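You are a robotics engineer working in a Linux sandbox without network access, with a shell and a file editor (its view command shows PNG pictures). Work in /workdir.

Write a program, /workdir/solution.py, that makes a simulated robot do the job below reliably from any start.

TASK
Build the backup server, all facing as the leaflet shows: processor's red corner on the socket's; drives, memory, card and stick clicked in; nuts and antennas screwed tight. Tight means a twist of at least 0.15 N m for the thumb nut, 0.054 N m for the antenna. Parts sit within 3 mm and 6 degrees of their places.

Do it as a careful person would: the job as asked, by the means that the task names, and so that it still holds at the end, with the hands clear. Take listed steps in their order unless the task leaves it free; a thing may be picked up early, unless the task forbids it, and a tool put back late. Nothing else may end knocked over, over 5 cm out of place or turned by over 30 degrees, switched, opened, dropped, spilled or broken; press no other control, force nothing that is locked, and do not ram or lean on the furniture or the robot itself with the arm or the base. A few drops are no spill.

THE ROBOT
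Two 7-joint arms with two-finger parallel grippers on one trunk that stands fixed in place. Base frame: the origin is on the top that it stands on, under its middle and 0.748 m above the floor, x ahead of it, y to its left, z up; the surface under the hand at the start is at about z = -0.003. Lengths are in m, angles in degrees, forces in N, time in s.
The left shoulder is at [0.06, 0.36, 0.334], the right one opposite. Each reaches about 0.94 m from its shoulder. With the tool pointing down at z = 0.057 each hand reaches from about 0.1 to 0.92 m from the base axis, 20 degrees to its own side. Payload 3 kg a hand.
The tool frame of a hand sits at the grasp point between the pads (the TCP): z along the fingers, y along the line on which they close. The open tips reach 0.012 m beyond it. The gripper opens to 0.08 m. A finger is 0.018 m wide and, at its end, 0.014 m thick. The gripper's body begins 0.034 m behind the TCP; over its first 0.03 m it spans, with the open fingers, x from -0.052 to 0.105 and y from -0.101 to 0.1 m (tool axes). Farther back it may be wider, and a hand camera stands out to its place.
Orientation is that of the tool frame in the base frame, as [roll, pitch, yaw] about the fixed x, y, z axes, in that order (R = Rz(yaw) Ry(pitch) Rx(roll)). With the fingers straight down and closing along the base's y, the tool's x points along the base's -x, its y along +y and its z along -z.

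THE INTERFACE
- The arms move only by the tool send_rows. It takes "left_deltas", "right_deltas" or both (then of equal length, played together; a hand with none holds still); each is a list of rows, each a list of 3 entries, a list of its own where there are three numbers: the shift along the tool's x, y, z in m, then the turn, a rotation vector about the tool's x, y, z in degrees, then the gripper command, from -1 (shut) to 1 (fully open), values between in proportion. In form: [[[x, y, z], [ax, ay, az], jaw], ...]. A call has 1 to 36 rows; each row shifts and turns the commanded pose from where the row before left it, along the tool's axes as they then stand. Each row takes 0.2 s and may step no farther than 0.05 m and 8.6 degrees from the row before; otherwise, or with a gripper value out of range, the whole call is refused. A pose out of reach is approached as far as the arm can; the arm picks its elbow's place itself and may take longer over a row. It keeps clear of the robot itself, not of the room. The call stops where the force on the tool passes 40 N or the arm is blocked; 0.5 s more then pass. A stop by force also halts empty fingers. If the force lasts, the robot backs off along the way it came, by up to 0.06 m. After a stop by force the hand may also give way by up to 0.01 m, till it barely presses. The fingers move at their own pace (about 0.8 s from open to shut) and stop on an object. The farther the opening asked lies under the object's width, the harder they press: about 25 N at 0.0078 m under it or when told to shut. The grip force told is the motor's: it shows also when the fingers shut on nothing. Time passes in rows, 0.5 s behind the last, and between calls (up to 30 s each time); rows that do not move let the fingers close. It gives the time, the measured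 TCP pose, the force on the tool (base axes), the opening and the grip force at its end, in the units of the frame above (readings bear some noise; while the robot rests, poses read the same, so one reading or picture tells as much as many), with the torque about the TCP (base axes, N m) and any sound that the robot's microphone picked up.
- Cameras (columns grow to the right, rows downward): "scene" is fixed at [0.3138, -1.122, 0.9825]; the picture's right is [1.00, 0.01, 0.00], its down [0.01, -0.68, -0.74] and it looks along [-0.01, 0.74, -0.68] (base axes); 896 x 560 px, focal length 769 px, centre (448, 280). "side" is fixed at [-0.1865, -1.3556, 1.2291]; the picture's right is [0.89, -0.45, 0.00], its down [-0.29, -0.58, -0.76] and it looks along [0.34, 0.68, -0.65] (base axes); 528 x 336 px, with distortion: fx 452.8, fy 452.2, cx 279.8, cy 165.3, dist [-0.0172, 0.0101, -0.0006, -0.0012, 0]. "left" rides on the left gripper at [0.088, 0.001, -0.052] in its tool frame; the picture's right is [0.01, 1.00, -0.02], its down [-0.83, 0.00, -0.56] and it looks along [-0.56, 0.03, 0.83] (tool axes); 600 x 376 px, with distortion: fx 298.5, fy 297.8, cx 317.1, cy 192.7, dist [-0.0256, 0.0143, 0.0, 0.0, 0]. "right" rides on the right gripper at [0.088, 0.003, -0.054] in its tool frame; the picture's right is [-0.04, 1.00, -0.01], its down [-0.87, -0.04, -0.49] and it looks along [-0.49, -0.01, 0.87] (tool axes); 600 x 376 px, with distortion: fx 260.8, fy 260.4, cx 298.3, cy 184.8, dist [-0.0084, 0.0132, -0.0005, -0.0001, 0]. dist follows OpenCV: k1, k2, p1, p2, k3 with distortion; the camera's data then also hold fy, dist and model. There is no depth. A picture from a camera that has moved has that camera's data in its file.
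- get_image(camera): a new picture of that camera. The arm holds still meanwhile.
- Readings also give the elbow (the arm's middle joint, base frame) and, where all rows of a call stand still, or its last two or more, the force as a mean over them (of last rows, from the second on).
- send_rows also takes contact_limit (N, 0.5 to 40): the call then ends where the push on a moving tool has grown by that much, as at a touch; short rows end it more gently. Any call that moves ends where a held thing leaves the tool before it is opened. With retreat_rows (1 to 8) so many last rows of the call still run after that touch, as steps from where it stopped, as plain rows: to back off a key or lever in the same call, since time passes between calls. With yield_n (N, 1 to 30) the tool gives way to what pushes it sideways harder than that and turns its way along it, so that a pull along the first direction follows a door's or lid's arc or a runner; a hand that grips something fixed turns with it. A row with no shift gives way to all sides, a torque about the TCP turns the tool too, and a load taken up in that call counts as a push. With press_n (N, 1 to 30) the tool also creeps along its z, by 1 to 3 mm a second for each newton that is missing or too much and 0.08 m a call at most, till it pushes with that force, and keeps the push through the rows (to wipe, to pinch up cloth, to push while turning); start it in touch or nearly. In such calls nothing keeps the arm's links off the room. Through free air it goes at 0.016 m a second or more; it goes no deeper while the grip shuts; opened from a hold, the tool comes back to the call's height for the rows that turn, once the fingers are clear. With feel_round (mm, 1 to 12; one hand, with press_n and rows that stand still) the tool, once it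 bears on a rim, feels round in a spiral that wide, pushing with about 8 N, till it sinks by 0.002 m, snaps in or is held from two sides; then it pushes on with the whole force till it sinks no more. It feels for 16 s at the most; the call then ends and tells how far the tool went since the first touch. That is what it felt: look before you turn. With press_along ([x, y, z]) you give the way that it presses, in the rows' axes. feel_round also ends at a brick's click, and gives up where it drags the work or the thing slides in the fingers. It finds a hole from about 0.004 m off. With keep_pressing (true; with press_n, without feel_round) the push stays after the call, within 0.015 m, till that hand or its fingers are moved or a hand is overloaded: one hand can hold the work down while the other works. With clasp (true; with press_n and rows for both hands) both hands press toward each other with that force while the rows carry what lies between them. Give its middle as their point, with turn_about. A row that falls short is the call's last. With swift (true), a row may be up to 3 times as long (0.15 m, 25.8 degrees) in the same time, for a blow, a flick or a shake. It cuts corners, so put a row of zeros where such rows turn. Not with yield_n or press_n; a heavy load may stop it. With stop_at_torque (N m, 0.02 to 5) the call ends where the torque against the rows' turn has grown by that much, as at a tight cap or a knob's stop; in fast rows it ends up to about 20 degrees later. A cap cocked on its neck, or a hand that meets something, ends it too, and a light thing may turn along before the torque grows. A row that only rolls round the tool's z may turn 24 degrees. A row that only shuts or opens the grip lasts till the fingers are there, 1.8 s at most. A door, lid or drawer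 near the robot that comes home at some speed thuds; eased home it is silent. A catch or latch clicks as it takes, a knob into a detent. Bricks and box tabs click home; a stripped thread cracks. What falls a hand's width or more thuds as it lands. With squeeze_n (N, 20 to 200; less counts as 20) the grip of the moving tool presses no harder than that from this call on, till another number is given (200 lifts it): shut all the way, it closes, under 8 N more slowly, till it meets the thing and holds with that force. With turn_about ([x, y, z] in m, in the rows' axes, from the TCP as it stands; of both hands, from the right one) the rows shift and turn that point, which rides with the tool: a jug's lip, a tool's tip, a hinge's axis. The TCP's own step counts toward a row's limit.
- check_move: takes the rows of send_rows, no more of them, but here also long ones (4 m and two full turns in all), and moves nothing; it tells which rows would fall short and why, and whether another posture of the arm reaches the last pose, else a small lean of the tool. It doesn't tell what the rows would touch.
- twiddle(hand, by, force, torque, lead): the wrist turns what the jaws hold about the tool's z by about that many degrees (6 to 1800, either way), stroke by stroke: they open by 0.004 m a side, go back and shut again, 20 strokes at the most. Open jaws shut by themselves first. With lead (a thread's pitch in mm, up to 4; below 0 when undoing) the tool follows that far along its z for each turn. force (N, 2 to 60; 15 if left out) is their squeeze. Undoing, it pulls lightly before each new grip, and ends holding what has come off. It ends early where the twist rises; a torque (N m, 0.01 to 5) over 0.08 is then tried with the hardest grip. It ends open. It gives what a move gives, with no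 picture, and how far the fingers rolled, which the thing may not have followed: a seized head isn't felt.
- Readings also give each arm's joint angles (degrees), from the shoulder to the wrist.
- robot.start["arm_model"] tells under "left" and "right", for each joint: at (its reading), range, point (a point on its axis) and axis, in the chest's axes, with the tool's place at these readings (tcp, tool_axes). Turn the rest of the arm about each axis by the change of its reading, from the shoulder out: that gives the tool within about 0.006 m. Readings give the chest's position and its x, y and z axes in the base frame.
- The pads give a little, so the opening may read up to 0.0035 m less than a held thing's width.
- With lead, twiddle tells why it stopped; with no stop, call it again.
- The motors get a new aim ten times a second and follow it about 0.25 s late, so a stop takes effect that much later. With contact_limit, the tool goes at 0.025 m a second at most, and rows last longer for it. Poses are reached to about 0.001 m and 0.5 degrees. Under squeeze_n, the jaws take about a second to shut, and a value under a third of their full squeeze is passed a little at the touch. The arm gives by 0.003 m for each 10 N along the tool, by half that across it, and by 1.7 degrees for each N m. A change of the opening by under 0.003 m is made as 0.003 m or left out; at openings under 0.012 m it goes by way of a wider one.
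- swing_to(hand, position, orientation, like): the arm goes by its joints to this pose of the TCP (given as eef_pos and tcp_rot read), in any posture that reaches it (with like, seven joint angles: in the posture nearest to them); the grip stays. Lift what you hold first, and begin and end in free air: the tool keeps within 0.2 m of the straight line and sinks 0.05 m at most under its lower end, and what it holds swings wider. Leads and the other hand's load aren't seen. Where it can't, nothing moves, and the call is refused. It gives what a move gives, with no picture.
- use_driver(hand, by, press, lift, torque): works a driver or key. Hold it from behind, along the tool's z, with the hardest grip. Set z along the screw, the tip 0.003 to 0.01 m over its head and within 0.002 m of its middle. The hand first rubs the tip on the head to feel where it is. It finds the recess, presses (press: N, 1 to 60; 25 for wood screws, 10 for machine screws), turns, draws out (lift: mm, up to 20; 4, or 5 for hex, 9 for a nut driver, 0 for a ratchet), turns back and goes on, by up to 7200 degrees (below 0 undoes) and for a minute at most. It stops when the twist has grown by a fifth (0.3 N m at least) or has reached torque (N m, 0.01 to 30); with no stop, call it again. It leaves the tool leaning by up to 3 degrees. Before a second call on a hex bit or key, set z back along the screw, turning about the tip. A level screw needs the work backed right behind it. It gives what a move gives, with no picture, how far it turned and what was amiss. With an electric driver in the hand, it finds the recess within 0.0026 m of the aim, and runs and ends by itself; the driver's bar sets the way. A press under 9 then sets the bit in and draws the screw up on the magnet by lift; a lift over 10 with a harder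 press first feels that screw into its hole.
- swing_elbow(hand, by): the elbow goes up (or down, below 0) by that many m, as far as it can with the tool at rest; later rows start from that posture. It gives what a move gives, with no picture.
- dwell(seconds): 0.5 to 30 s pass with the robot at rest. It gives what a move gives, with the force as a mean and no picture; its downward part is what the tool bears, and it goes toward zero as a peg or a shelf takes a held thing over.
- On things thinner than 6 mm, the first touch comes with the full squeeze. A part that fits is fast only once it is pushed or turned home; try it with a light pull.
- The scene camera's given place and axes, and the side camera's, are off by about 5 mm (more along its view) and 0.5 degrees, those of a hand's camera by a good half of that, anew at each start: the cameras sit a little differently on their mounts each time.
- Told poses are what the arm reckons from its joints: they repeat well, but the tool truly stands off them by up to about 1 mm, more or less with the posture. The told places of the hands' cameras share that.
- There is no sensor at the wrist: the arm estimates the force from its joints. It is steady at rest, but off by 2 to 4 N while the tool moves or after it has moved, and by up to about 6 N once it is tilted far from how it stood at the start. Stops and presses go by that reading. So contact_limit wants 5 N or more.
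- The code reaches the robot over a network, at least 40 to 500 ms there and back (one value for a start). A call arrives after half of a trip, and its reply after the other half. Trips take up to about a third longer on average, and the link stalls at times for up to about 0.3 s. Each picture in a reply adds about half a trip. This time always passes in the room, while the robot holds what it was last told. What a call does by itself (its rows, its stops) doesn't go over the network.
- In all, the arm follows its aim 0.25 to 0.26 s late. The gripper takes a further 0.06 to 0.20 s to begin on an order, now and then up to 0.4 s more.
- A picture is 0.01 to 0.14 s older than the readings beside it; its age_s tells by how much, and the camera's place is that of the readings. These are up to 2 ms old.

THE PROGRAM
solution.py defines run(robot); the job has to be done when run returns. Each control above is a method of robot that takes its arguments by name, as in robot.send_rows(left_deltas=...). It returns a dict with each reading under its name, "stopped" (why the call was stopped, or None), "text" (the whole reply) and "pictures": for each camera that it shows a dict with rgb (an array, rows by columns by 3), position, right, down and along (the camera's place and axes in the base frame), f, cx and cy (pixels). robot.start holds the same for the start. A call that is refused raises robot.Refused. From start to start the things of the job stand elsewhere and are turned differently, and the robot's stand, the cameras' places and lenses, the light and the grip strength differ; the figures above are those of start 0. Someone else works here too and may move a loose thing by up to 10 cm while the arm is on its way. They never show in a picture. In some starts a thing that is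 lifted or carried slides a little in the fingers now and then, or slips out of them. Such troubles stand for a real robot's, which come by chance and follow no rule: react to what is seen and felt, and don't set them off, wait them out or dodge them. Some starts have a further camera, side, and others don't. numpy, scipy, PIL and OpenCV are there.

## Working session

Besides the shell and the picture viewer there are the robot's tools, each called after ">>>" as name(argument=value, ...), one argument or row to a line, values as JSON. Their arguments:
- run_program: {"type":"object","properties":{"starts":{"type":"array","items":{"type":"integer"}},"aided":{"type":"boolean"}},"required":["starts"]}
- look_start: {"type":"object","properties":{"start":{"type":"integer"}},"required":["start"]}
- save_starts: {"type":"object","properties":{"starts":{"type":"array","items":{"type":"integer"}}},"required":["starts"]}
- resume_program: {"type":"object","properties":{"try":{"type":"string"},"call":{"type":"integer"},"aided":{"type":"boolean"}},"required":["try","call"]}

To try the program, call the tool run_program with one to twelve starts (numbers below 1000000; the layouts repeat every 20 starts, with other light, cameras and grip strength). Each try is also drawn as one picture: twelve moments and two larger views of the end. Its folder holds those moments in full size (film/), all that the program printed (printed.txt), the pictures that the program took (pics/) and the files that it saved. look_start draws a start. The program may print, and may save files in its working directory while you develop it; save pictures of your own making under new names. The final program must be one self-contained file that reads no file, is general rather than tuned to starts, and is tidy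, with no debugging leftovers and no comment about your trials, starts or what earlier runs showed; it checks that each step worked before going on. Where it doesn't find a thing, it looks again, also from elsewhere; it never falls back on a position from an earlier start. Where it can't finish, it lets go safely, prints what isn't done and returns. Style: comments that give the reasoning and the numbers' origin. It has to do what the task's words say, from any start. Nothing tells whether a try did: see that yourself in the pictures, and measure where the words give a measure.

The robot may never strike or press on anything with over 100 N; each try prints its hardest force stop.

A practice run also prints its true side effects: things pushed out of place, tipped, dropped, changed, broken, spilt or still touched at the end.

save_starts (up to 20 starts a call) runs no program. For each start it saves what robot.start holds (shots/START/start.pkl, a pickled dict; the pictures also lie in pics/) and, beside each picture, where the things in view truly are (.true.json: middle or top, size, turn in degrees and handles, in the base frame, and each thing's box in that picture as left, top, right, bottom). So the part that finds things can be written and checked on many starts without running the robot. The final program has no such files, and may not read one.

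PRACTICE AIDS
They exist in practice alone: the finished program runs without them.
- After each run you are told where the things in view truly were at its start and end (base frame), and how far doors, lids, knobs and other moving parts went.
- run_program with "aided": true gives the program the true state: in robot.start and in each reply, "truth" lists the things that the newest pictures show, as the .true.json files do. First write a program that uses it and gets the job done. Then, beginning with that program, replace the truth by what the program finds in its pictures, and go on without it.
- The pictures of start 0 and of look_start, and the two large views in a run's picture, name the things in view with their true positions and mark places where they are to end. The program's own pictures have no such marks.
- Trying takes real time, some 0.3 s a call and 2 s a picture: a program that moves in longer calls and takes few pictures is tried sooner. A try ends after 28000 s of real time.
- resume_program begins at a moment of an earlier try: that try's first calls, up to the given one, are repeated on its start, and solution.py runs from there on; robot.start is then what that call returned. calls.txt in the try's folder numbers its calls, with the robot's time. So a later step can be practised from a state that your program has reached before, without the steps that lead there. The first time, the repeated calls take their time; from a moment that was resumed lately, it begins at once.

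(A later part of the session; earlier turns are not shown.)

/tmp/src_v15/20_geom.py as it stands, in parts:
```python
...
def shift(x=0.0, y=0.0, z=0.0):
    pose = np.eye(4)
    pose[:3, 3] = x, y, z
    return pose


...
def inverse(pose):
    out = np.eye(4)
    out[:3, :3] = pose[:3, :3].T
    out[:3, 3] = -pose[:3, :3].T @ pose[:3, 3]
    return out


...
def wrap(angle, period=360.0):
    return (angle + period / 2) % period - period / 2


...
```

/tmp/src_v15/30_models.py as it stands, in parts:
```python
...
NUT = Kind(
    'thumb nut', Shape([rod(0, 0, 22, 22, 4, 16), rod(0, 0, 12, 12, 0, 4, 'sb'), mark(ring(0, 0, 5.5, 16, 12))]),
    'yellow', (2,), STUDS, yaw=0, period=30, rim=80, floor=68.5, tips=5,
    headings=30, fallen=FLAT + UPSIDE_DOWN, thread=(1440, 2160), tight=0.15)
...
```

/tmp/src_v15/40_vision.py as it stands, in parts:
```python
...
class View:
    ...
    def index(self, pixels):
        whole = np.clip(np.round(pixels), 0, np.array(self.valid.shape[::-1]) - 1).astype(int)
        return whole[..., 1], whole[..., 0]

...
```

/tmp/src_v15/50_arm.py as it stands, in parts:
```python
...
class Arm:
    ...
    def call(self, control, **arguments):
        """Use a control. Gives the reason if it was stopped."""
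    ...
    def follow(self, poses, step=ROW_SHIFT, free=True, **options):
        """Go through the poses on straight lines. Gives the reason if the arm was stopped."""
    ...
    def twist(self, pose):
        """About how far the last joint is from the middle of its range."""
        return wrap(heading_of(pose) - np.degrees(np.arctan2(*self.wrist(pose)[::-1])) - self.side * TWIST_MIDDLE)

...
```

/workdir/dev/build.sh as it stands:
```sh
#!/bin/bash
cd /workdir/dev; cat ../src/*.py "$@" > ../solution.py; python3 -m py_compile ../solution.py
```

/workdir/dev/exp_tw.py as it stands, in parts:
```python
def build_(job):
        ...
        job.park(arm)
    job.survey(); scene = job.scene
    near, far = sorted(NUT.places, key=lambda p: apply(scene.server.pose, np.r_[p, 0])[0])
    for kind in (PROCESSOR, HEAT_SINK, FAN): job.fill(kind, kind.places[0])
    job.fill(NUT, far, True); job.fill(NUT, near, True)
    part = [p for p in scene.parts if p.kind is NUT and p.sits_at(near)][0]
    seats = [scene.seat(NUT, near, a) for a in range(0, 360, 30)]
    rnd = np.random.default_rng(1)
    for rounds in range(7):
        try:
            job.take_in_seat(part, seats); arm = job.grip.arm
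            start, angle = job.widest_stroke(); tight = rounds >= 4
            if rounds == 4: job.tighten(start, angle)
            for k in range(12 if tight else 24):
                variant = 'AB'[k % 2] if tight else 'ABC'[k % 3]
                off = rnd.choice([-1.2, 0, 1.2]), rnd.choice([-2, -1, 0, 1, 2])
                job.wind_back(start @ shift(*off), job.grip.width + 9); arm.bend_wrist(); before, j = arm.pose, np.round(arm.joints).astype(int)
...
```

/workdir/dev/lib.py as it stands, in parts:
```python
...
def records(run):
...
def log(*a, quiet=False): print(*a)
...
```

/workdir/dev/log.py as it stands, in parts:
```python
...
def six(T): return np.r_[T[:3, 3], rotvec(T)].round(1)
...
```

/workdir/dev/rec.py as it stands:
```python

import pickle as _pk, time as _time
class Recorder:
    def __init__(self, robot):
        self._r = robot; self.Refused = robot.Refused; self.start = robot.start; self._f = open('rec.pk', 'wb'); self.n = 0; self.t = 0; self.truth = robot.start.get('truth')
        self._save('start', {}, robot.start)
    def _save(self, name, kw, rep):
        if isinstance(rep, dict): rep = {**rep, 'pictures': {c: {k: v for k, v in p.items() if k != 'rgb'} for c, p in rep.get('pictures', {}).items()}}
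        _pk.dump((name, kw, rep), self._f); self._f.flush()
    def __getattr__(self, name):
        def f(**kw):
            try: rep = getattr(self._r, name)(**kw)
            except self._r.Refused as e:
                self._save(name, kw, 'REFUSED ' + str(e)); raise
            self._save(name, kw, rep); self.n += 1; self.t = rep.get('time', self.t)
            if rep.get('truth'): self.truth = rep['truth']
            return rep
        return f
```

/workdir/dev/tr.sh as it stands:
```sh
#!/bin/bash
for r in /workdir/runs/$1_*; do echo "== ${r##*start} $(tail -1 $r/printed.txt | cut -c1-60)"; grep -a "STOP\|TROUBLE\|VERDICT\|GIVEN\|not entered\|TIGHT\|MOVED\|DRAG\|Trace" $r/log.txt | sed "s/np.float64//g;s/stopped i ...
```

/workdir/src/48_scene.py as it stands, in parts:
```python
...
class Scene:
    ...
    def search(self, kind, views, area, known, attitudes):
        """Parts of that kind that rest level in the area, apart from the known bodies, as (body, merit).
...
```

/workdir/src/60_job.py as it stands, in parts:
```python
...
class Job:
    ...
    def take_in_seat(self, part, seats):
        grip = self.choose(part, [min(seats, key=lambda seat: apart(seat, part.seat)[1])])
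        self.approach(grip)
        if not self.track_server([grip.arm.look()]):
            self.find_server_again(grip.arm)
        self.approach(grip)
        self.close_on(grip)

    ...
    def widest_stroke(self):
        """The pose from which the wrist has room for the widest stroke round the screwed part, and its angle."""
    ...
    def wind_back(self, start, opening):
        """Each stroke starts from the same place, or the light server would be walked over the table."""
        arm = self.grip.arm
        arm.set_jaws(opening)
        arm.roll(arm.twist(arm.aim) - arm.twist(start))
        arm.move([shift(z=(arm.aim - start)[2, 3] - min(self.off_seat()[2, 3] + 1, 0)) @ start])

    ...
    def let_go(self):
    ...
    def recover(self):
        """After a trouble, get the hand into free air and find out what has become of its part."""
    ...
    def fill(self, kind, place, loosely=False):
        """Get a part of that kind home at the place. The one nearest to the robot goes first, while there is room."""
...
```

>>> run_program(
  starts=[302,196,312,303,309,81],
  aided=true,
)

```text
start 302: the program ran to its end; ended at 1099 s after 706 calls; force stops 6, the hardest at 223 N; side effects: none; picture: runs/052_start302/film.png
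truly, at the start (base frame, m): backup server middle [0.259, 0.06, 0.037], turned 0.0 degrees; processor middle [0.336, 0.231, 0.017], turned 1.0 degrees; heat sink middle [0.398, 0.361, 0.019], turned -89.0 degrees; cooling fan middle [0.484, 0.362, 0.012], turned -89.0 degrees; hard drive middle [0.237, -0.266, 0.054], turned -2.0 degrees; hard drive middle [0.285, -0.267, 0.054], turned -2.0 degrees; hard drive middle [0.333, -0.269, 0.054], turned -2.0 degrees; hard drive middle [0.381, -0.271, 0.054], turned -2.0 degrees; memory module middle [0.284, 0.374, 0.021], turned 87.0 degrees; memory module middle [0.329, 0.365, 0.021], turned 90.0 degrees; network card middle [0.236, -0.386, 0.029], turned 178.0 degrees; boot stick middle [0.321, -0.385, 0.031], turned 72.0 degrees; thumb nut middle [0.41, 0.219, 0.014], turned -160.0 degrees; antenna middle [0.428, -0.282, 0.054], turned 101.0 degrees; thumb nut middle [0.475, 0.151, 0.006], turned -122.0 degrees; antenna middle [0.449, -0.369, 0.054], turned 178.0 degrees
truly, at the end (base frame, m): backup server middle [0.24, 0.061, 0.037], turned -2.0 degrees; processor middle [0.159, 0.03, 0.023], turned -2.0 degrees; heat sink middle [0.159, 0.029, 0.039], turned 178.0 degrees; cooling fan middle [0.159, 0.029, 0.058], turned 178.0 degrees; hard drive middle [0.237, -0.266, 0.054], turned -2.0 degrees; hard drive middle [0.285, -0.267, 0.054], turned -2.0 degrees; hard drive middle [0.333, -0.269, 0.054], turned -2.0 degrees; hard drive middle [0.381, -0.271, 0.054], turned -2.0 degrees; memory module middle [0.284, 0.374, 0.021], turned 87.0 degrees; memory module middle [0.329, 0.365, 0.021], turned 90.0 degrees; network card middle [0.236, -0.386, 0.029], turned 178.0 degrees; boot stick middle [0.321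, -0.385, 0.031], turned 72.0 degrees; thumb nut middle [0.193, 0.028, 0.072], turned -137.0 degrees; antenna middle [0.428, -0.282, 0.054], turned 101.0 degrees; thumb nut middle [0.124, 0.031, 0.073], turned 78.0 degrees; antenna middle [0.449, -0.369, 0.054], turned 178.0 degrees
heat sink: it is not home
Stopped: ValueError('matmul: Input operand 1 does not have enough dimensions (has 0, gufunc core with signature (n?,k),(k,m?)->(n?,m?) requires 1)')
Not done: memory module, memory module, hard drive, hard drive, hard drive, hard drive, network card, boot stick, antenna, antenna, thumb nut, thumb nut, coin cell

start 196: the program ran to its end; ended at 2129 s after 1134 calls; force stops 7, the hardest at 142 N; side effects: none; picture: runs/052_start196/film.png
truly, at the start (base frame, m): backup server middle [0.268, -0.037, 0.03], turned -11.0 degrees; coin cell middle [0.286, 0.222, 0.009], turned -173.0 degrees; processor middle [0.325, 0.184, 0.01], turned -5.0 degrees; heat sink middle [0.398, 0.308, 0.012], turned -95.0 degrees; cooling fan middle [0.483, 0.301, 0.005], turned -95.0 degrees; hard drive middle [0.224, -0.301, 0.047], turned -5.0 degrees; hard drive middle [0.272, -0.304, 0.047], turned -5.0 degrees; hard drive middle [0.301, -0.299, 0.047], turned -7.0 degrees; hard drive middle [0.352, -0.293, 0.047], turned -2.0 degrees; memory module middle [0.258, 0.333, 0.014], turned 72.0 degrees; memory module middle [0.343, 0.312, 0.014], turned 82.0 degrees; network card middle [0.218, -0.42, 0.022], turned 175.0 degrees; boot stick middle [0.305, -0.421, 0.024], turned 90.0 degrees; thumb nut middle [0.39, 0.147, 0.007], turned -104.0 degrees; antenna middle [0.415, -0.329, 0.047], turned -77.0 degrees; thumb nut middle [0.501, 0.172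, 0.007], turned 66.0 degrees
truly, at the end (base frame, m): backup server middle [0.258, -0.035, 0.03], turned -11.0 degrees; coin cell middle [0.285, 0.222, 0.009], turned -173.0 degrees; processor middle [0.173, -0.053, 0.016], turned -12.0 degrees; heat sink middle [0.173, -0.053, 0.032], turned 169.0 degrees; cooling fan middle [0.174, -0.054, 0.051], turned 169.0 degrees; hard drive middle [0.224, -0.301, 0.047], turned -5.0 degrees; hard drive middle [0.272, -0.304, 0.047], turned -5.0 degrees; hard drive middle [0.301, -0.299, 0.047], turned -7.0 degrees; hard drive middle [0.352, -0.293, 0.047], turned -2.0 degrees; memory module middle [0.258, 0.333, 0.014], turned 72.0 degrees; memory module middle [0.343, 0.312, 0.014], turned 82.0 degrees; network card middle [0.218, -0.42, 0.022], turned 175.0 degrees; boot stick middle [0.305, -0.421, 0.024], turned 90.0 degrees; thumb nut middle [0.207, -0.06, 0.066], turned 42.0 degrees; antenna middle [0.415, -0.329, 0.047], turned -77.0 degrees; thumb nut middle [0.139, -0.046, 0.065], turned 94.0 degrees
Not done: memory module, memory module, hard drive, hard drive, hard drive, hard drive, network card, boot stick, antenna, antenna, thumb nut, thumb nut, coin cell

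start 312: the program ran to its end; ended at 1917 s after 1038 calls; force stops 5, the hardest at 168 N; side effects: none; picture: runs/052_start312/film.png
truly, at the start (base frame, m): backup server middle [0.325, 0.099, 0.041], turned 18.0 degrees; coin cell middle [0.248, 0.42, 0.018], turned -9.0 degrees; processor middle [0.313, 0.35, 0.02], turned 179.0 degrees; heat sink middle [0.404, 0.478, 0.022], turned -98.0 degrees; cooling fan middle [0.496, 0.465, 0.014], turned -98.0 degrees; hard drive middle [0.215, -0.127, 0.06], turned -6.0 degrees; hard drive middle [0.266, -0.133, 0.06], turned -6.0 degrees; hard drive middle [0.317, -0.138, 0.06], turned -6.0 degrees; hard drive middle [0.344, -0.149, 0.06], turned 0.0 degrees; memory module middle [0.252, 0.505, 0.024], turned 77.0 degrees; memory module middle [0.31, 0.5, 0.024], turned 93.0 degrees; network card middle [0.203, -0.255, 0.033], turned 174.0 degrees; boot stick middle [0.259, -0.27, 0.035], turned -88.0 degrees; thumb nut middle [0.379, 0.304, 0.016], turned 99.0 degrees; antenna middle [0.426, -0.171, 0.06], turned 165.0 degrees; thumb nut middle [0.485, 0.3, 0.016], turned -20.0 degrees
truly, at the end (base frame, m): backup server middle [0.304, 0.086, 0.041], turned 19.0 degrees; coin cell middle [0.248, 0.42, 0.018], turned -9.0 degrees; processor middle [0.235, 0.023, 0.026], turned 19.0 degrees; heat sink middle [0.235, 0.023, 0.044], turned -161.0 degrees; cooling fan middle [0.234, 0.023, 0.064], turned -161.0 degrees; hard drive middle [0.215, -0.127, 0.06], turned -6.0 degrees; hard drive middle [0.266, -0.133, 0.06], turned -6.0 degrees; hard drive middle [0.317, -0.138, 0.06], turned -6.0 degrees; hard drive middle [0.344, -0.149, 0.06], turned 0.0 degrees; memory module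 middle [0.252, 0.505, 0.024], turned 77.0 degrees; memory module middle [0.31, 0.5, 0.024], turned 93.0 degrees; network card middle [0.203, -0.255, 0.033], turned 174.0 degrees; boot stick middle [0.259, -0.27, 0.035], turned -88.0 degrees; thumb nut middle [0.27, 0.035, 0.079], turned 62.0 degrees; antenna middle [0.426, -0.171, 0.06], turned 165.0 degrees; thumb nut middle [0.199, 0.01, 0.078], turned 115.0 degrees
Not done: memory module, memory module, hard drive, hard drive, hard drive, hard drive, network card, boot stick, antenna, antenna, thumb nut, thumb nut, coin cell

start 303: the program ran to its end; ended at 2323 s after 1207 calls; force stops 6, the hardest at 58 N; side effects: none; picture: runs/052_start303/film.png
truly, at the start (base frame, m): backup server middle [0.297, -0.07, 0.03], turned -26.0 degrees; coin cell middle [0.221, 0.245, 0.009], turned 176.0 degrees; processor middle [0.299, 0.206, 0.01], turned 173.0 degrees; heat sink middle [0.357, 0.335, 0.012], turned -89.0 degrees; cooling fan middle [0.443, 0.336, 0.005], turned -89.0 degrees; hard drive middle [0.241, -0.289, 0.047], turned 0.0 degrees; hard drive middle [0.289, -0.289, 0.047], turned 0.0 degrees; hard drive middle [0.337, -0.289, 0.047], turned 0.0 degrees; hard drive middle [0.385, -0.288, 0.047], turned 0.0 degrees; memory module middle [0.246, 0.323, 0.014], turned 90.0 degrees; memory module middle [0.292, 0.349, 0.014], turned 95.0 degrees; network card middle [0.244, -0.409, 0.022], turned -180.0 degrees; boot stick middle [0.322, -0.41, 0.024], turned -112.0 degrees; thumb nut middle [0.441, 0.152, -0.001], turned 116.0 degrees; antenna middle [0.458, -0.298, 0.047], turned -67.0 degrees; thumb nut middle [0.375, 0.19, 0.007], turned 172.0 degrees
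truly, at the end (base frame, m): backup server middle [0.292, -0.065, 0.03], turned -28.0 degrees; coin cell middle [0.221, 0.245, 0.009], turned 176.0 degrees; processor middle [0.205, -0.059, 0.016], turned -28.0 degrees; heat sink middle [0.205, -0.06, 0.032], turned -27.0 degrees; cooling fan middle [0.205, -0.06, 0.051], turned -27.0 degrees; hard drive middle [0.241, -0.289, 0.047], turned 0.0 degrees; hard drive middle [0.289, -0.289, 0.047], turned 0.0 degrees; hard drive middle [0.337, -0.289, 0.047], turned 0.0 degrees; hard drive middle [0.385, -0.288, 0.047], turned 0.0 degrees; memory module middle [0.246, 0.323, 0.014], turned 90.0 degrees; memory module middle [0.292, 0.349, 0.014], turned 95.0 degrees; network card middle [0.244, -0.409, 0.022], turned -180.0 degrees; boot stick middle [0.322, -0.41, 0.024], turned -112.0 degrees; thumb nut middle [0.174, -0.043, 0.064], turned -130.0 degrees; antenna middle [0.458, -0.298, 0.047], turned -67.0 degrees; thumb nut middle [0.236, -0.075, 0.066], turned 134.0 degrees
Not done: memory module, memory module, hard drive, hard drive, hard drive, hard drive, network card, boot stick, antenna, antenna, thumb nut, thumb nut, coin cell

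start 309: the program ran to its end; ended at 1245 s after 747 calls; force stops 5, the hardest at 213 N; side effects: none; picture: runs/052_start309/film.png
truly, at the start (base frame, m): backup server middle [0.26, 0.057, 0.036], turned 13.0 degrees; coin cell middle [0.265, 0.309, 0.013], turned -7.0 degrees; processor middle [0.332, 0.26, 0.015], turned -179.0 degrees; heat sink middle [0.41, 0.391, 0.017], turned -97.0 degrees; cooling fan middle [0.502, 0.38, 0.009], turned -97.0 degrees; hard drive middle [0.207, -0.196, 0.055], turned -6.0 degrees; hard drive middle [0.244, -0.19, 0.055], turned -7.0 degrees; hard drive middle [0.331, -0.209, 0.055], turned -8.0 degrees; hard drive middle [0.362, -0.213, 0.055], turned -6.0 degrees; memory module middle [0.283, 0.391, 0.019], turned 84.0 degrees; memory module middle [0.347, 0.396, 0.019], turned 99.0 degrees; network card middle [0.196, -0.324, 0.028], turned 174.0 degrees; boot stick middle [0.245, -0.321, 0.03], turned 99.0 degrees; thumb nut middle [0.454, 0.243, 0.011], turned -92.0 degrees; antenna middle [0.419, -0.246, 0.055], turned 29.0 degrees; thumb nut middle [0.483, 0.197, 0.011], turned -178.0 degrees
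truly, at the end (base frame, m): backup server middle [0.256, 0.06, 0.036], turned 11.0 degrees; coin cell middle [0.265, 0.309, 0.013], turned -7.0 degrees; processor middle [0.179, 0.006, 0.021], turned 11.0 degrees; heat sink middle [0.179, 0.006, 0.039], turned -168.0 degrees; cooling fan middle [0.179, 0.006, 0.059], turned -169.0 degrees; hard drive middle [0.207, -0.196, 0.055], turned -6.0 degrees; hard drive middle [0.244, -0.19, 0.055], turned -7.0 degrees; hard drive middle [0.331, -0.209, 0.055], turned -8.0 degrees; hard drive middle [0.362, -0.213, 0.055], turned -6.0 degrees; memory module middle [0.283, 0.391, 0.019], turned 84.0 degrees; memory module middle [0.347, 0.396, 0.019], turned 99.0 degrees; network card middle [0.196, -0.324, 0.028], turned 174.0 degrees; boot stick middle [0.245, -0.321, 0.03], turned 99.0 degrees; thumb nut middle [0.215, 0.014, 0.074], turned 46.0 degrees; antenna middle [0.419, -0.246, 0.055], turned 29.0 degrees; thumb nut middle [0.142, -0.001, 0.073], turned 50.0 degrees
Stopped: ValueError('matmul: Input operand 1 does not have enough dimensions (has 0, gufunc core with signature (n?,k),(k,m?)->(n?,m?) requires 1)')
Not done: memory module, memory module, hard drive, hard drive, hard drive, hard drive, network card, boot stick, antenna, antenna, thumb nut, thumb nut, coin cell

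start 81: the program ran to its end; ended at 2298 s after 1074 calls; force stops 0; side effects: none; picture: runs/052_start81/film.png
truly, at the start (base frame, m): backup server middle [0.399, -0.067, 0.041], turned 92.0 degrees; coin cell middle [0.251, 0.221, 0.018], turned -16.0 degrees; processor middle [0.296, 0.174, 0.019], turned 174.0 degrees; heat sink middle [0.367, 0.308, 0.022], turned -94.0 degrees; cooling fan middle [0.459, 0.302, 0.013], turned -94.0 degrees; hard drive middle [0.229, -0.301, 0.059], turned 1.0 degrees; hard drive middle [0.281, -0.301, 0.059], turned 1.0 degrees; hard drive middle [0.354, -0.3, 0.059], turned 175.0 degrees; hard drive middle [0.4, -0.277, 0.059], turned 6.0 degrees; memory module middle [0.222, 0.318, 0.024], turned 85.0 degrees; memory module middle [0.278, 0.335, 0.024], turned 86.0 degrees; network card middle [0.234, -0.43, 0.032], turned -179.0 degrees; boot stick middle [0.321, -0.436, 0.034], turned 101.0 degrees; thumb nut middle [0.436, 0.178, 0.016], turned 83.0 degrees; antenna middle [0.456, -0.333, 0.059], turned 55.0 degrees; thumb nut middle [0.429, 0.135, 0.016], turned 164.0 degrees
truly, at the end (base frame, m): backup server middle [0.399, -0.075, 0.041], turned 90.0 degrees; coin cell middle [0.251, 0.221, 0.018], turned -16.0 degrees; processor middle [0.436, -0.161, 0.025], turned 90.0 degrees; heat sink middle [0.435, -0.161, 0.043], turned -90.0 degrees; cooling fan middle [0.435, -0.159, 0.063], turned -90.0 degrees; hard drive middle [0.229, -0.301, 0.059], turned 1.0 degrees; hard drive middle [0.281, -0.301, 0.059], turned 1.0 degrees; hard drive middle [0.354, -0.3, 0.059], turned 175.0 degrees; hard drive middle [0.4, -0.277, 0.059], turned 6.0 degrees; memory module middle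 [0.222, 0.318, 0.024], turned 85.0 degrees; memory module middle [0.278, 0.335, 0.024], turned 86.0 degrees; network card middle [0.234, -0.43, 0.032], turned -179.0 degrees; boot stick middle [0.321, -0.436, 0.034], turned 101.0 degrees; thumb nut middle [0.436, -0.123, 0.077], turned -86.0 degrees; antenna middle [0.456, -0.333, 0.059], turned 55.0 degrees; thumb nut middle [0.436, -0.197, 0.079], turned 139.0 degrees
Not done: memory module, memory module, hard drive, hard drive, hard drive, hard drive, network card, boot stick, antenna, antenna, thumb nut, thumb nut, coin cell
```

```bash
cd /workdir && grep -h -E "coin|closer" runs/052_start81/log.txt runs/052_start303/log.txt | cut -c1-150; for r in 302 196 312 303 309; do echo $r; grep -E "force on|TROUBLE" runs/052_start$r/log.txt | sed -E 's/the force on the tool passed its limit at/F/g; s/\(the readings.*//; s/stopped in row//; s/ +/ /g' | cut -c1-200; done
```

```text
~100   found coin cell 0.46 0 (array([0.28, 0.48]), array([251. , 220.1,   7.5,   0. ,   0. ,  71.1]), '[0.8 0.2 0.2] y3 t0')
~100   found coin cell 0.59 1 (array([0.28, 0.61]), array([221.7, 244.3,  -0.5,   0. ,   0. ,  85.9]), '[ 0.6  0.7 -0.1] y0 t0')
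302
170 TROUBLE it is not home
527 STOP 1 (right hand): F 62 N 
537 STOP 1 (right hand): F 55 N 
585 STOP 1 (right hand): F 149 N 
586 STOP 1 (right hand): F 89 N 
618 STOP F 223 N 
618 X 0 A -1.2 -2 [ 4 24 64 152 -55 27 -54] [0. 0. 0.] [-1.8 1.5 2.4] [-0.3 1.9 -3.1] 19.0 | | F 223 N 
619 STOP 1 (right hand): F 172 N 
698 TROUBLE the fingers did not close on it
196
976 STOP 1 (left hand): F 54 N 
1045 STOP 1 (left hand): F 75 N 
1050 STOP F 104 N 
1050 X 1 A 0.0 1 [ 12 24 58 149 -49 27 -55] [0. 0. 0.] [-1.4 0.6 -1.4] [ 0. -2.1 -0.1] 20.0 | | F 104 N 
1051 STOP 1 (left hand): F 56 N 
1075 STOP F 100 N 
1075 X 1 A -1.2 0 [ 7 28 62 148 -56 30 -50] [0. 0. 0.] [ 0.2 0.3 -0.6] [-0.6 -2.3 -0. ] 20.0 | | F 100 N 
1076 STOP 1 (left hand): F 142 N 
1107 STOP 1 (left hand): F 55 N 
312
969 STOP 1 (right hand): F 54 N 
988 STOP F 119 N 
988 X 1 B 1.2 1 [ -7 24 67 150 -51 30 -100] [ 0. -0.3 0. ] [-0.1 2.1 0.9] [-0.7 1.6 -0.6] 20.2 | | F 119 N 
989 STOP 1 (right hand): F 168 N 
993 STOP F 95 N 
993 X 1 A -1.2 1 [ -7 25 67 150 -51 30 -99] [0. 0. 0.] [-0.1 3.3 1.1] [-0.9 2.7 -1.8] 21.6 | | F 95 N (
994 STOP 1 (right hand): F 144 N 
1030 TROUBLE the fingers did not close on it
303
126 STOP 14 (right hand): F 58 N 
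436 STOP 1 (left hand): F 48 N 
1101 STOP 1 (left hand): F 40 N 
1124 STOP F 40 N 
1124 X 1 A 0.0 1 [ 124 17 -44 150 34 21 -115] [0. 0. 0.] [ 2.5 -0.8 -2.8] [-1.2 -2.1 0.4] 20.0 | | F 40 N (
1150 STOP 1 (left hand): F 40 N 
1183 STOP F 57 N 
1183 X 1 A 0.0 -1 [ 122 16 -42 150 32 20 -113] [0. 0. 0.] [ 2.9 -2.2 -2.3] [ 0.3 -2. 0.3] 19.8 | | F 57 N (
309
539 STOP F 40 N 
539 X 0 A 0.0 -2 [ -8 23 73 156 -55 27 84] [0. 0. 0.] [ 0.5 -0.5 -0.1] [-0.2 2.8 0.8] 21.4 | | F 40 N (
544 STOP 1 (left hand): F 213 N 
545 STOP 1 (left hand): F 186 N 
650 STOP F 85 N 
650 X 0 B 0.0 -2 [-12 26 77 157 -58 30 -94] [0.1 1.5 0.7] [ 1.4 -4.1 -0.1] [ 0.1 1.9 -1. ] 0.0 | | F 85 N (
651 STOP 1 (right hand): F 40 N 
739 TROUBLE the fingers did not close on it
```

```bash
cd /workdir && cat > dev/twx.py <<'E'
exec(open('/workdir/dev/lib.py').read())
import re, collections
for run in sorted(glob.glob('/workdir/runs/%s_*' % sys.argv[1])):
    R = [r for r in records(run) if isinstance(r[2], dict)]
    X = [(int(l.split()[0]), l.split()[2:6]) for l in open(run + '/log.txt') if l.split()[1:2] == ['X']]
    print(run[14:], len(X), collections.Counter(x[1][0] + x[1][1] for x in X))
    for n, (name, kw, r) in enumerate(R):
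        m = re.search(r'limit at (\d+)', r.get('stopped') or '')
        if m:
            h = kw.get('hand') or ('left' if 'left_deltas' in kw else 'right'); p = [q for q in R[:n] if 'left_eef_pos' in q[2]][-1]
            x = next((x[1] for x in X if 0 <= x[0] - n < 3), '')
            print('  ', n, m[1], *x, name[:4], 'jaw', np.round(kw[h + '_deltas'][0][2], 1) if name == 'send_rows' else '', 'after', p[0][:7], 'dt %.1f' % (r['time'] - p[2]['time']), 'w', round(p[2][h + '_gripper_width'] * 1e3, 1), round(r[h + '_gripper_width'] * 1e3, 1), 'g', r[h + '_grasp_force'], np.round(p[2][h + '_joint angles']).astype(int), 'yaw', p[2][h + '_tcp_rot'][2], (1e3 * (np.array(r[h + '_eef_pos']) - p[2][h + '_eef_pos'])).round(1))
E
python3 dev/twx.py 052; grep -h " X " runs/052_start312/log.txt | sed -E 's/ +/ /g' | cut -c1-150 | awk 'NR%6==0' | head -20
```

```text
052_start196 132 Counter({'0A': 32, '0B': 32, '0C': 32, '1A': 18, '1B': 18})
   976 54 1 B -1.2 -1 send jaw -1.0 after send_ro dt 0.9 w 27.8 18.8 g 30.9 [ 15  22  55 149 -46  25  60] yaw 129.3 [1.  0.7 0.3]
   1045 75 1 B -1.2 0 send jaw -1.0 after send_ro dt 1.2 w 28.7 20.0 g 31.1 [ 12  24  58 149 -49  26 -55] yaw 11.1 [-0.4  1.9 -0.2]
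   1050 104 1 A 0.0 1 twid jaw  after send_ro dt 1.1 w 29.0 20.0 g 30.8 [ 12  24  58 149 -49  27 -55] yaw 11.2 [-0.4  2.1  0.1]
   1051 56 send jaw -0.3 after twiddle dt 1.7 w 20.0 29.9 g 0.0 [ 12  23  58 149 -49  27 -55] yaw 11.8 [-0.3  0.4 -0.4]
   1075 100 1 A -1.2 0 twid jaw  after swing_e dt 1.1 w 28.4 20.0 g 30.9 [  7  28  62 148 -56  30 -50] yaw 11.5 [-1.   2.1  0. ]
   1076 142 send jaw -0.3 after twiddle dt 1.2 w 20.0 29.9 g 0.0 [  6  28  63 149 -56  30 -51] yaw 11.0 [ 0.2 -0.4 -0.7]
   1107 55 1 B -1.2 -1 send jaw -1.0 after send_ro dt 1.1 w 28.7 19.7 g 30.6 [ 10  25  60 149 -52  28 -53] yaw 11.2 [-0.2  1.3 -0.1]
052_start302 24 Counter({'0A': 8, '0B': 8, '0C': 8})
   527 62 send jaw -1.0 after send_ro dt 1.3 w 29.3 19.7 g 36.4 [ 19  14  51 155 -36  19 -97] yaw 21.0 [-0.1 -0.6 -0.1]
   537 55 send jaw -1.0 after send_ro dt 1.1 w 29.0 20.2 g 36.0 [ 18  14  52 155 -36  19 -98] yaw 20.8 [ 0.5 -1.2 -0.3]
   585 149 0 C -1.2 -2 send jaw -1.0 after send_ro dt 1.1 w 29.0 20.2 g 36.2 [  2  25  65 152 -55  28 -54] yaw -9.0 [-1.2 -2.3  0.2]
   586 89 send jaw -0.3 after send_ro dt 2.8 w 20.2 29.9 g 0.1 [  2  24  65 153 -55  28 -54] yaw -9.0 [-2.8 -0.6 -0.7]
   618 223 0 A -1.2 -2 twid jaw  after send_ro dt 1.3 w 29.0 19.0 g 35.6 [  4  24  64 152 -55  27 -54] yaw -9.3 [-0.6 -1.8  3.1]
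   619 172 send jaw -0.3 after twiddle dt 6.0 w 19.0 29.0 g 0.1 [  2  24  65 153 -54  27 -54] yaw -9.1 [-8.5 -3.1 -1.6]
052_start303 132 Counter({'0A': 32, '0B': 32, '0C': 32, '1A': 18, '1B': 18})
   126 58 send jaw -1.0 after send_ro dt 3.7 w 35.0 35.0 g 30.7 [ 33  11  26 166   0   4 -95] yaw -26.2 [ -0.9  -0.5 -19.9]
   436 48 0 B 1.2 2 send jaw -1.0 after send_ro dt 1.1 w 28.8 19.0 g 31.9 [ 137   25  -55  147   51   27 -126] yaw 16.3 [-0.1  0.8  0.1]
   1101 40 1 B 1.2 1 send jaw -1.0 after send_ro dt 1.0 w 28.8 20.0 g 30.7 [ 134   21  -52  148   44   24 -122] yaw 15.7 [-0.8  2.1  0.1]
   1124 40 1 A 0.0 1 twid jaw  after send_ro dt 1.0 w 28.8 20.0 g 31.1 [ 124   17  -44  150   34   21 -115] yaw 15.5 [-1.7  1.7 -0.4]
   1150 40 1 B 0.0 2 send jaw -1.0 after send_ro dt 1.1 w 28.8 20.0 g 31.3 [ 120   16  -40  150   31   20 -112] yaw 15.7 [-0.6  2.  -0.1]
   1183 57 1 A 0.0 -1 twid jaw  after send_ro dt 1.1 w 28.8 19.8 g 31.0 [ 122   16  -42  150   32   20 -113] yaw 15.9 [-0.3  2.  -0.3]
052_start309 72 Counter({'0A': 24, '0B': 24, '0C': 24})
   539 40 0 A 0.0 -2 twid jaw  after send_ro dt 1.0 w 30.4 21.4 g 34.6 [ -8  23  73 156 -55  27  84] yaw 148.5 [ 1.6  2.3 -0.8]
   544 213 0 B 1.2 0 send jaw -1.0 after send_ro dt 1.0 w 30.4 21.4 g 33.8 [ -8  23  73 156 -55  27  84] yaw 148.2 [0.3 2.2 1.1]
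   545 186 send jaw -0.2 after send_ro dt 3.1 w 21.4 30.4 g 0.1 [ -9  23  74 157 -55  28  84] yaw 148.2 [-1.  -1.3 -1.6]
   650 85 0 B 0.0 -2 twid jaw  after send_ro dt 1.4 w 20.2 0.0 g 26.4 [-12  26  77 157 -58  30 -94] yaw 32.0 [ 0.2 -0.3  1.7]
   651 40 send jaw -0.2 after twiddle dt 1.5 w 0.0 0.0 g 0.1 [-13  26  78 157 -58  30 -94] yaw 32.1 [ 0.  -0.1 -0.2]
052_start312 120 Counter({'0A': 32, '0B': 32, '0C': 32, '1A': 12, '1B': 12})
   969 54 1 B -1.2 -1 send jaw -1.0 after send_ro dt 1.0 w 30.2 21.6 g 30.3 [ -8  25  67 150 -51  30 -99] yaw 23.5 [ 0.7 -1.7  0.1]
   988 119 1 B 1.2 1 twid jaw  after send_ro dt 7.8 w 21.6 20.2 g 30.6 [  -7   24   67  150  -51   30 -100] yaw 23.6 [ 0.1 -2.   0.6]
   989 168 send jaw -0.2 after twiddle dt 1.9 w 20.2 30.5 g 0.0 [ -4  21  64 151 -45  27 -80] yaw -0.1 [-2.5 -2.2 -1.4]
   993 95 1 A -1.2 1 twid jaw  after send_ro dt 1.0 w 31.0 21.6 g 30.1 [ -7  25  67 150 -51  30 -99] yaw 23.5 [ 0.2 -2.8  1.8]
   994 144 send jaw -0.2 after twiddle dt 2.3 w 21.6 31.7 g 0.1 [  -8   24   68  151  -50   30 -100] yaw 23.5 [-2.9 -0.8 -1.1]
052_start81 132 Counter({'0A': 32, '0B': 32, '0C': 32, '1A': 18, '1B': 18})
393 X 0 C 1.2 0 [ 1 20 59 150 -43 26 -105] [-0. 1.1 0.5] [ 3.4 -1.7 3.4] [-0. 1.3 0.6] 20.4 | | 
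421 X 0 C 1.2 0 [ 1 20 59 150 -43 26 -104] [0.1 0.9 0.3] [ 3.2 -0.5 1.6] [0. 1. 0.3] 20.4 | | 
449 X 0 C 0.0 0 [ 1 20 60 150 -43 26 -104] [ 0.1 -0.2 -0.1] [1.4 1.8 1.7] [ 0. -0.1 0. ] 20.4 | | 
477 X 0 C -1.2 2 [ 0 20 60 151 -42 26 -105] [ 0.1 -1.3 -0.4] [-3.4 4.3 1.2] [ 0.1 -1.4 -0.4] 20.4 | | 
520 X 0 C -1.2 2 [ -8 25 66 150 -52 29 -98] [-0.2 -0.6 -0.3] [-1.3 4.2 0.9] [-0.1 -0.7 -0.3] 20.4 | | 
548 X 0 C 1.2 2 [ -8 25 66 149 -51 30 -99] [-0.5 -0.5 -0.2] [-1.8 3.9 2. ] [-0.6 -0.5 -0.2] 20.4 | | 
576 X 0 C 1.2 2 [ -8 25 67 150 -51 30 -100] [-0.3 -0.9 -0.3] [-0.3 4.9 1.5] [-0.5 -0.6 -0.3] 20.4 | | 
604 X 0 C 1.2 1 [ -8 25 67 150 -50 30 -100] [ 0.3 -0.2 0.1] [1.8 0.1 0.9] [ 0.4 -0.1 0.1] 20.2 | | 
647 X 0 C 0.0 2 [-10 26 69 150 -52 31 -98] [-0.2 -0.6 -0.2] [-1.2 3.9 1.6] [-0.2 -0.6 -0.2] 20.2 | | 
675 X 0 C -1.2 0 [ -9 26 69 150 -51 31 -98] [0.6 1.5 0.3] [ 1.9 -1.3 1.6] [0.6 1.4 0.3] 20.2 | | 
703 X 0 C 1.2 -1 [ -9 26 68 149 -51 31 -99] [0.7 1.9 0.8] [ 2.5 -2.5 1.7] [0.7 2.1 0.8] 20.2 | | 
731 X 0 C -1.2 0 [ -9 25 69 150 -51 31 -99] [-0.1 -0.6 -0.1] [-0.8 4. 2.1] [-0.1 -0.5 -0.1] 20.2 | | 
774 X 0 C 0.0 2 [ -10 25 69 150 -50 31 -100] [ 0.3 -0.9 -0.1] [-0.9 3.5 1.3] [-0.1 -0.9 -0.1] 20.2 | | 
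802 X 0 C 1.2 -1 [ -9 25 68 149 -50 31 -100] [0.8 2.5 0.2] [ 4.4 -4.8 2.5] [0.8 2.7 0.3] 20.2 | | 
830 X 0 C 1.2 -1 [ -9 25 68 150 -50 30 -99] [0.2 1.4 0.4] [ 2.9 -1.5 2.6] [0.2 1.6 0.4] 20.2 | | 
858 X 0 C 0.0 0 [ -9 24 69 150 -50 30 -100] [ 0. -0.1 0. ] [-0.4 2.8 0.9] [ 0.1 0.1 -0. ] 20.2 | | 
919 X 1 B -1.2 0 [ 17 12 47 153 -25 21 -116] [-0.1 0.9 0.4] [1.3 2.4 0.9] [-0.1 0.8 0.6] 33.1 | | the twist at the wrist rose to the torque asked 
946 X 1 B 1.2 -2 [ 15 13 48 152 -27 22 -116] [ 0. 2.6 -0.1] [ 2.7 -5.6 4.3] [-0.2 3.1 -0.1] 34.3 | | the twist at the wrist rose to the torque asked 
988 X 1 B 1.2 1 [ -7 24 67 150 -51 30 -100] [ 0. -0.3 0. ] [-0.1 2.1 0.9] [-0.7 1.6 -0.6] 20.2 | | the force on the tool passed its limit at 119 N 
1017 X 1 B 0.0 0 [ -5 25 64 150 -52 28 -98] [ 4.2 0.7 -0.7] [10.1 4.7 1.5] [ 4.4 0.7 -0.6] 0.0 | | the jaws are shut, and hold nothing
```

```bash
cd /workdir && cat > dev/twy.py <<'E'
exec(open('/workdir/dev/lib.py').read())
import re, collections
for run in sorted(glob.glob('/workdir/runs/%s_*' % sys.argv[1])):
    R = [r for r in records(run) if isinstance(r[2], dict)]
    X = [(int(l.split()[0]), l.split()[2:6]) for l in open(run + '/log.txt') if l.split()[1:2] == ['X']]
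    groups = []; last = -99
    for n, x in X:
        k = n
        while not (R[k][0] in ('swing_elbow',) or R[k][0] == 'send_rows' and list(R[k][1].values())[0][0][2] > -.9): k -= 1
        h = R[k][1].get('hand') or list(R[k][1])[0].split('_')[0]; p = R[k][2]; pos = np.array(p[h + '_eef_pos']) * 1e3
        bearing = np.degrees(np.arctan2(pos[1] - (360 if h == 'left' else -360), pos[0] - 60))
        f = max([int(m[1]) for q in R[k + 1:n + 1] for m in [re.search(r'limit at (\d+)', q[2].get('stopped') or '')] if m], default=0)
        d = (np.array(R[k + 1][2][h + '_eef_pos']) * 1e3 - pos); yaw = np.radians(p[h + '_tcp_rot'][2])
        if n - last > 12: groups.append([])
        last = n; groups[-1].append((int(x[0]), wrap(p[h + '_tcp_rot'][2] + 90 - bearing, 180) * (1 if h == 'left' else -1), f, abs(d[:2] @ [-np.sin(yaw), np.cos(yaw)]), pos[2], *p[h + '_joint angles']))
    print(run[14:])
    for g in map(np.array, groups): print('  tight', int(g[0, 0]), 'n', len(g), 'angle', g[:, 1].mean().round(), 'z', g[0, 4].round(), np.median(g[:, 5:], axis=0).round().astype(int), 'off>1:', (g[:, 3] > 1).sum(), 'spikes', g[g[:, 2] > 0, 2], g[g[:, 2] > 0, 3].round(1))
E
python3 dev/twy.py 052
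```

```text
052_start196
  tight 0 n 24 angle 0.0 z 74.0 [ 10  26  58 148 -53  28 -52] off>1: 9 spikes [] []
  tight 0 n 24 angle -0.0 z 75.0 [  9  27  59 148 -54  29 -52] off>1: 6 spikes [] []
  tight 0 n 24 angle -63.0 z 77.0 [ 23  19  48 150 -39  23  55] off>1: 17 spikes [] []
  tight 0 n 24 angle -63.0 z 78.0 [ 21  18  49 150 -39  22  55] off>1: 11 spikes [] []
  tight 1 n 12 angle -62.0 z 80.0 [ 12  23  58 149 -49  26  62] off>1: 5 spikes [54.] [1.2]
  tight 1 n 12 angle -0.0 z 79.0 [ 11  25  59 149 -51  27 -54] off>1: 6 spikes [ 75. 104.] [1.9 2.1]
  tight 1 n 12 angle -0.0 z 79.0 [  9  26  60 149 -53  28 -52] off>1: 4 spikes [100.  55.] [2.3 1.3]
052_start302
  tight 0 n 24 angle -3.0 z 81.0 [  2  24  65 153 -55  27 -55] off>1: 5 spikes [149. 223.] [2.5 1.9]
052_start303
  tight 0 n 24 angle 0.0 z 74.0 [ 132   21  -50  148   43   24 -121] off>1: 8 spikes [48.] [0.8]
  tight 0 n 24 angle -0.0 z 77.0 [  6  27  59 147 -53  29 -53] off>1: 11 spikes [] []
  tight 0 n 24 angle -82.0 z 78.0 [ 17  20  50 149 -40  24  36] off>1: 17 spikes [] []
  tight 0 n 24 angle -82.0 z 80.0 [133  20 -52 149  42  24 -22] off>1: 15 spikes [] []
  tight 1 n 12 angle -52.0 z 81.0 [ 18  19  49 149 -38  23  65] off>1: 5 spikes [] []
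  tight 1 n 12 angle 0.0 z 80.0 [ 134   21  -52  148   44   24 -121] off>1: 7 spikes [40. 40.] [2.2 2.1]
  tight 1 n 12 angle 0.0 z 79.0 [ 128   18  -46  150   37   22 -116] off>1: 8 spikes [40. 57.] [2.1 2. ]
052_start309
  tight 0 n 24 angle 19.0 z 83.0 [ -5  21  70 156 -52  25 -34] off>1: 9 spikes [] []
  tight 0 n 24 angle -45.0 z 87.0 [ -6  20  71 157 -51  25  81] off>1: 9 spikes [ 40. 213.] [2.8 2. ]
  tight 0 n 24 angle -45.0 z 92.0 [-13  26  78 157 -58  30 -94] off>1: 5 spikes [85.] [1.5]
052_start312
  tight 0 n 24 angle -45.0 z 89.0 [   1   20   59  150  -43   26 -104] off>1: 16 spikes [] []
  tight 0 n 24 angle -45.0 z 91.0 [ -7  25  66 149 -51  30 -99] off>1: 10 spikes [] []
  tight 0 n 24 angle -45.0 z 95.0 [ -9  26  69 150 -52  31 -99] off>1: 11 spikes [] []
  tight 0 n 24 angle -45.0 z 97.0 [  -9   25   69  150  -50   31 -100] off>1: 12 spikes [] []
  tight 1 n 12 angle -45.0 z 95.0 [  16   12   47  153  -25   21 -117] off>1: 5 spikes [] []
  tight 1 n 12 angle -45.0 z 93.0 [ -7  25  67 150 -51  30 -99] off>1: 7 spikes [ 54. 119.  95.] [1.8 0.3 2.6]
052_start81
  tight 0 n 24 angle -45.0 z 87.0 [ -13   18   42  146  -30   24 -114] off>1: 15 spikes [] []
  tight 0 n 24 angle -45.0 z 89.0 [  15   12   16  147   -9   21 -128] off>1: 10 spikes [] []
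  tight 0 n 24 angle -45.0 z 91.0 [   3   13   27  147  -16   22 -124] off>1: 14 spikes [] []
  tight 0 n 24 angle -45.0 z 94.0 [ -11   15   40  147  -24   24 -118] off>1: 15 spikes [] []
  tight 1 n 12 angle -45.0 z 94.0 [ -12   15   41  147  -26   24 -117] off>1: 7 spikes [] []
  tight 1 n 12 angle -45.0 z 93.0 [ -21   19   48  146  -34   26 -111] off>1: 6 spikes [] []
  tight 1 n 12 angle -45.0 z 92.0 [  36   11   -3  148    1   21 -136] off>1: 9 spikes [] []
```

```bash
cd /workdir && python3 - <<'E'
s = open('dev/exp_tw.py').read()
i = s.index("    for rounds in range(7):")
s = s[:i] + '''    job.fill(NUT, near); part.home = False
    for rounds in range(6):
        try:
            job.take_in_seat(part, seats); arm = job.grip.arm
            start, angle = job.widest_stroke(); w = job.grip.width
            for k in range(36):
                if k == 18: arm.call('swing_elbow', hand=arm.name, by=-0.035)
                variant = 'PST'[k % 3]; off = (2, -2, 1, -1, 2, -2)[k // 3 % 6] * (-1) ** (k % 3)
                job.wind_back(start @ shift(y=off), w + 9); before, j = arm.pose, np.round(arm.joints).astype(int); t0 = REC.t
                s = None
                if variant == 'T': arm.opening = w + 3.2; s = arm.follow([arm.aim], free=False)
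                arm.opening = 0
                s = s or arm.follow([arm.aim], free=False, **({'squeeze_n': 20} if variant == 'S' else {}))
                d, t1, g = six(inverse(before) @ arm.pose)[:3], REC.t, arm.reply[arm.name + '_grasp_force']
                if not s: start = start @ shift(y=0.5 * (inverse(start) @ arm.pose)[1, 3])
                ww = arm.width
                arm.opening = w + 9; s2 = arm.follow([arm.aim], free=False, **({'squeeze_n': 200} if variant == 'S' else {}))
                F = [int(x.split('limit at ')[1].split()[0]) if x and 'limit at' in x else 0 for x in (s, s2)]
                log('Y', rounds, int(k >= 18), variant, off, d[1], *F, round(t1 - t0, 1), g, round(ww, 1), round(arm.twist(before)), *j)
                if s2 or ww < w - 2: break
            job.let_go()
        except Trouble as t:
            log('TROUBLE', t); job.recover()
            if part.seat is None: return
Job.build = build_
'''
open('dev/exp_tw2.py', 'w').write(s)
E
bash dev/build.sh rec.py log.py exp_tw2.py
```

```text
(no output)
```

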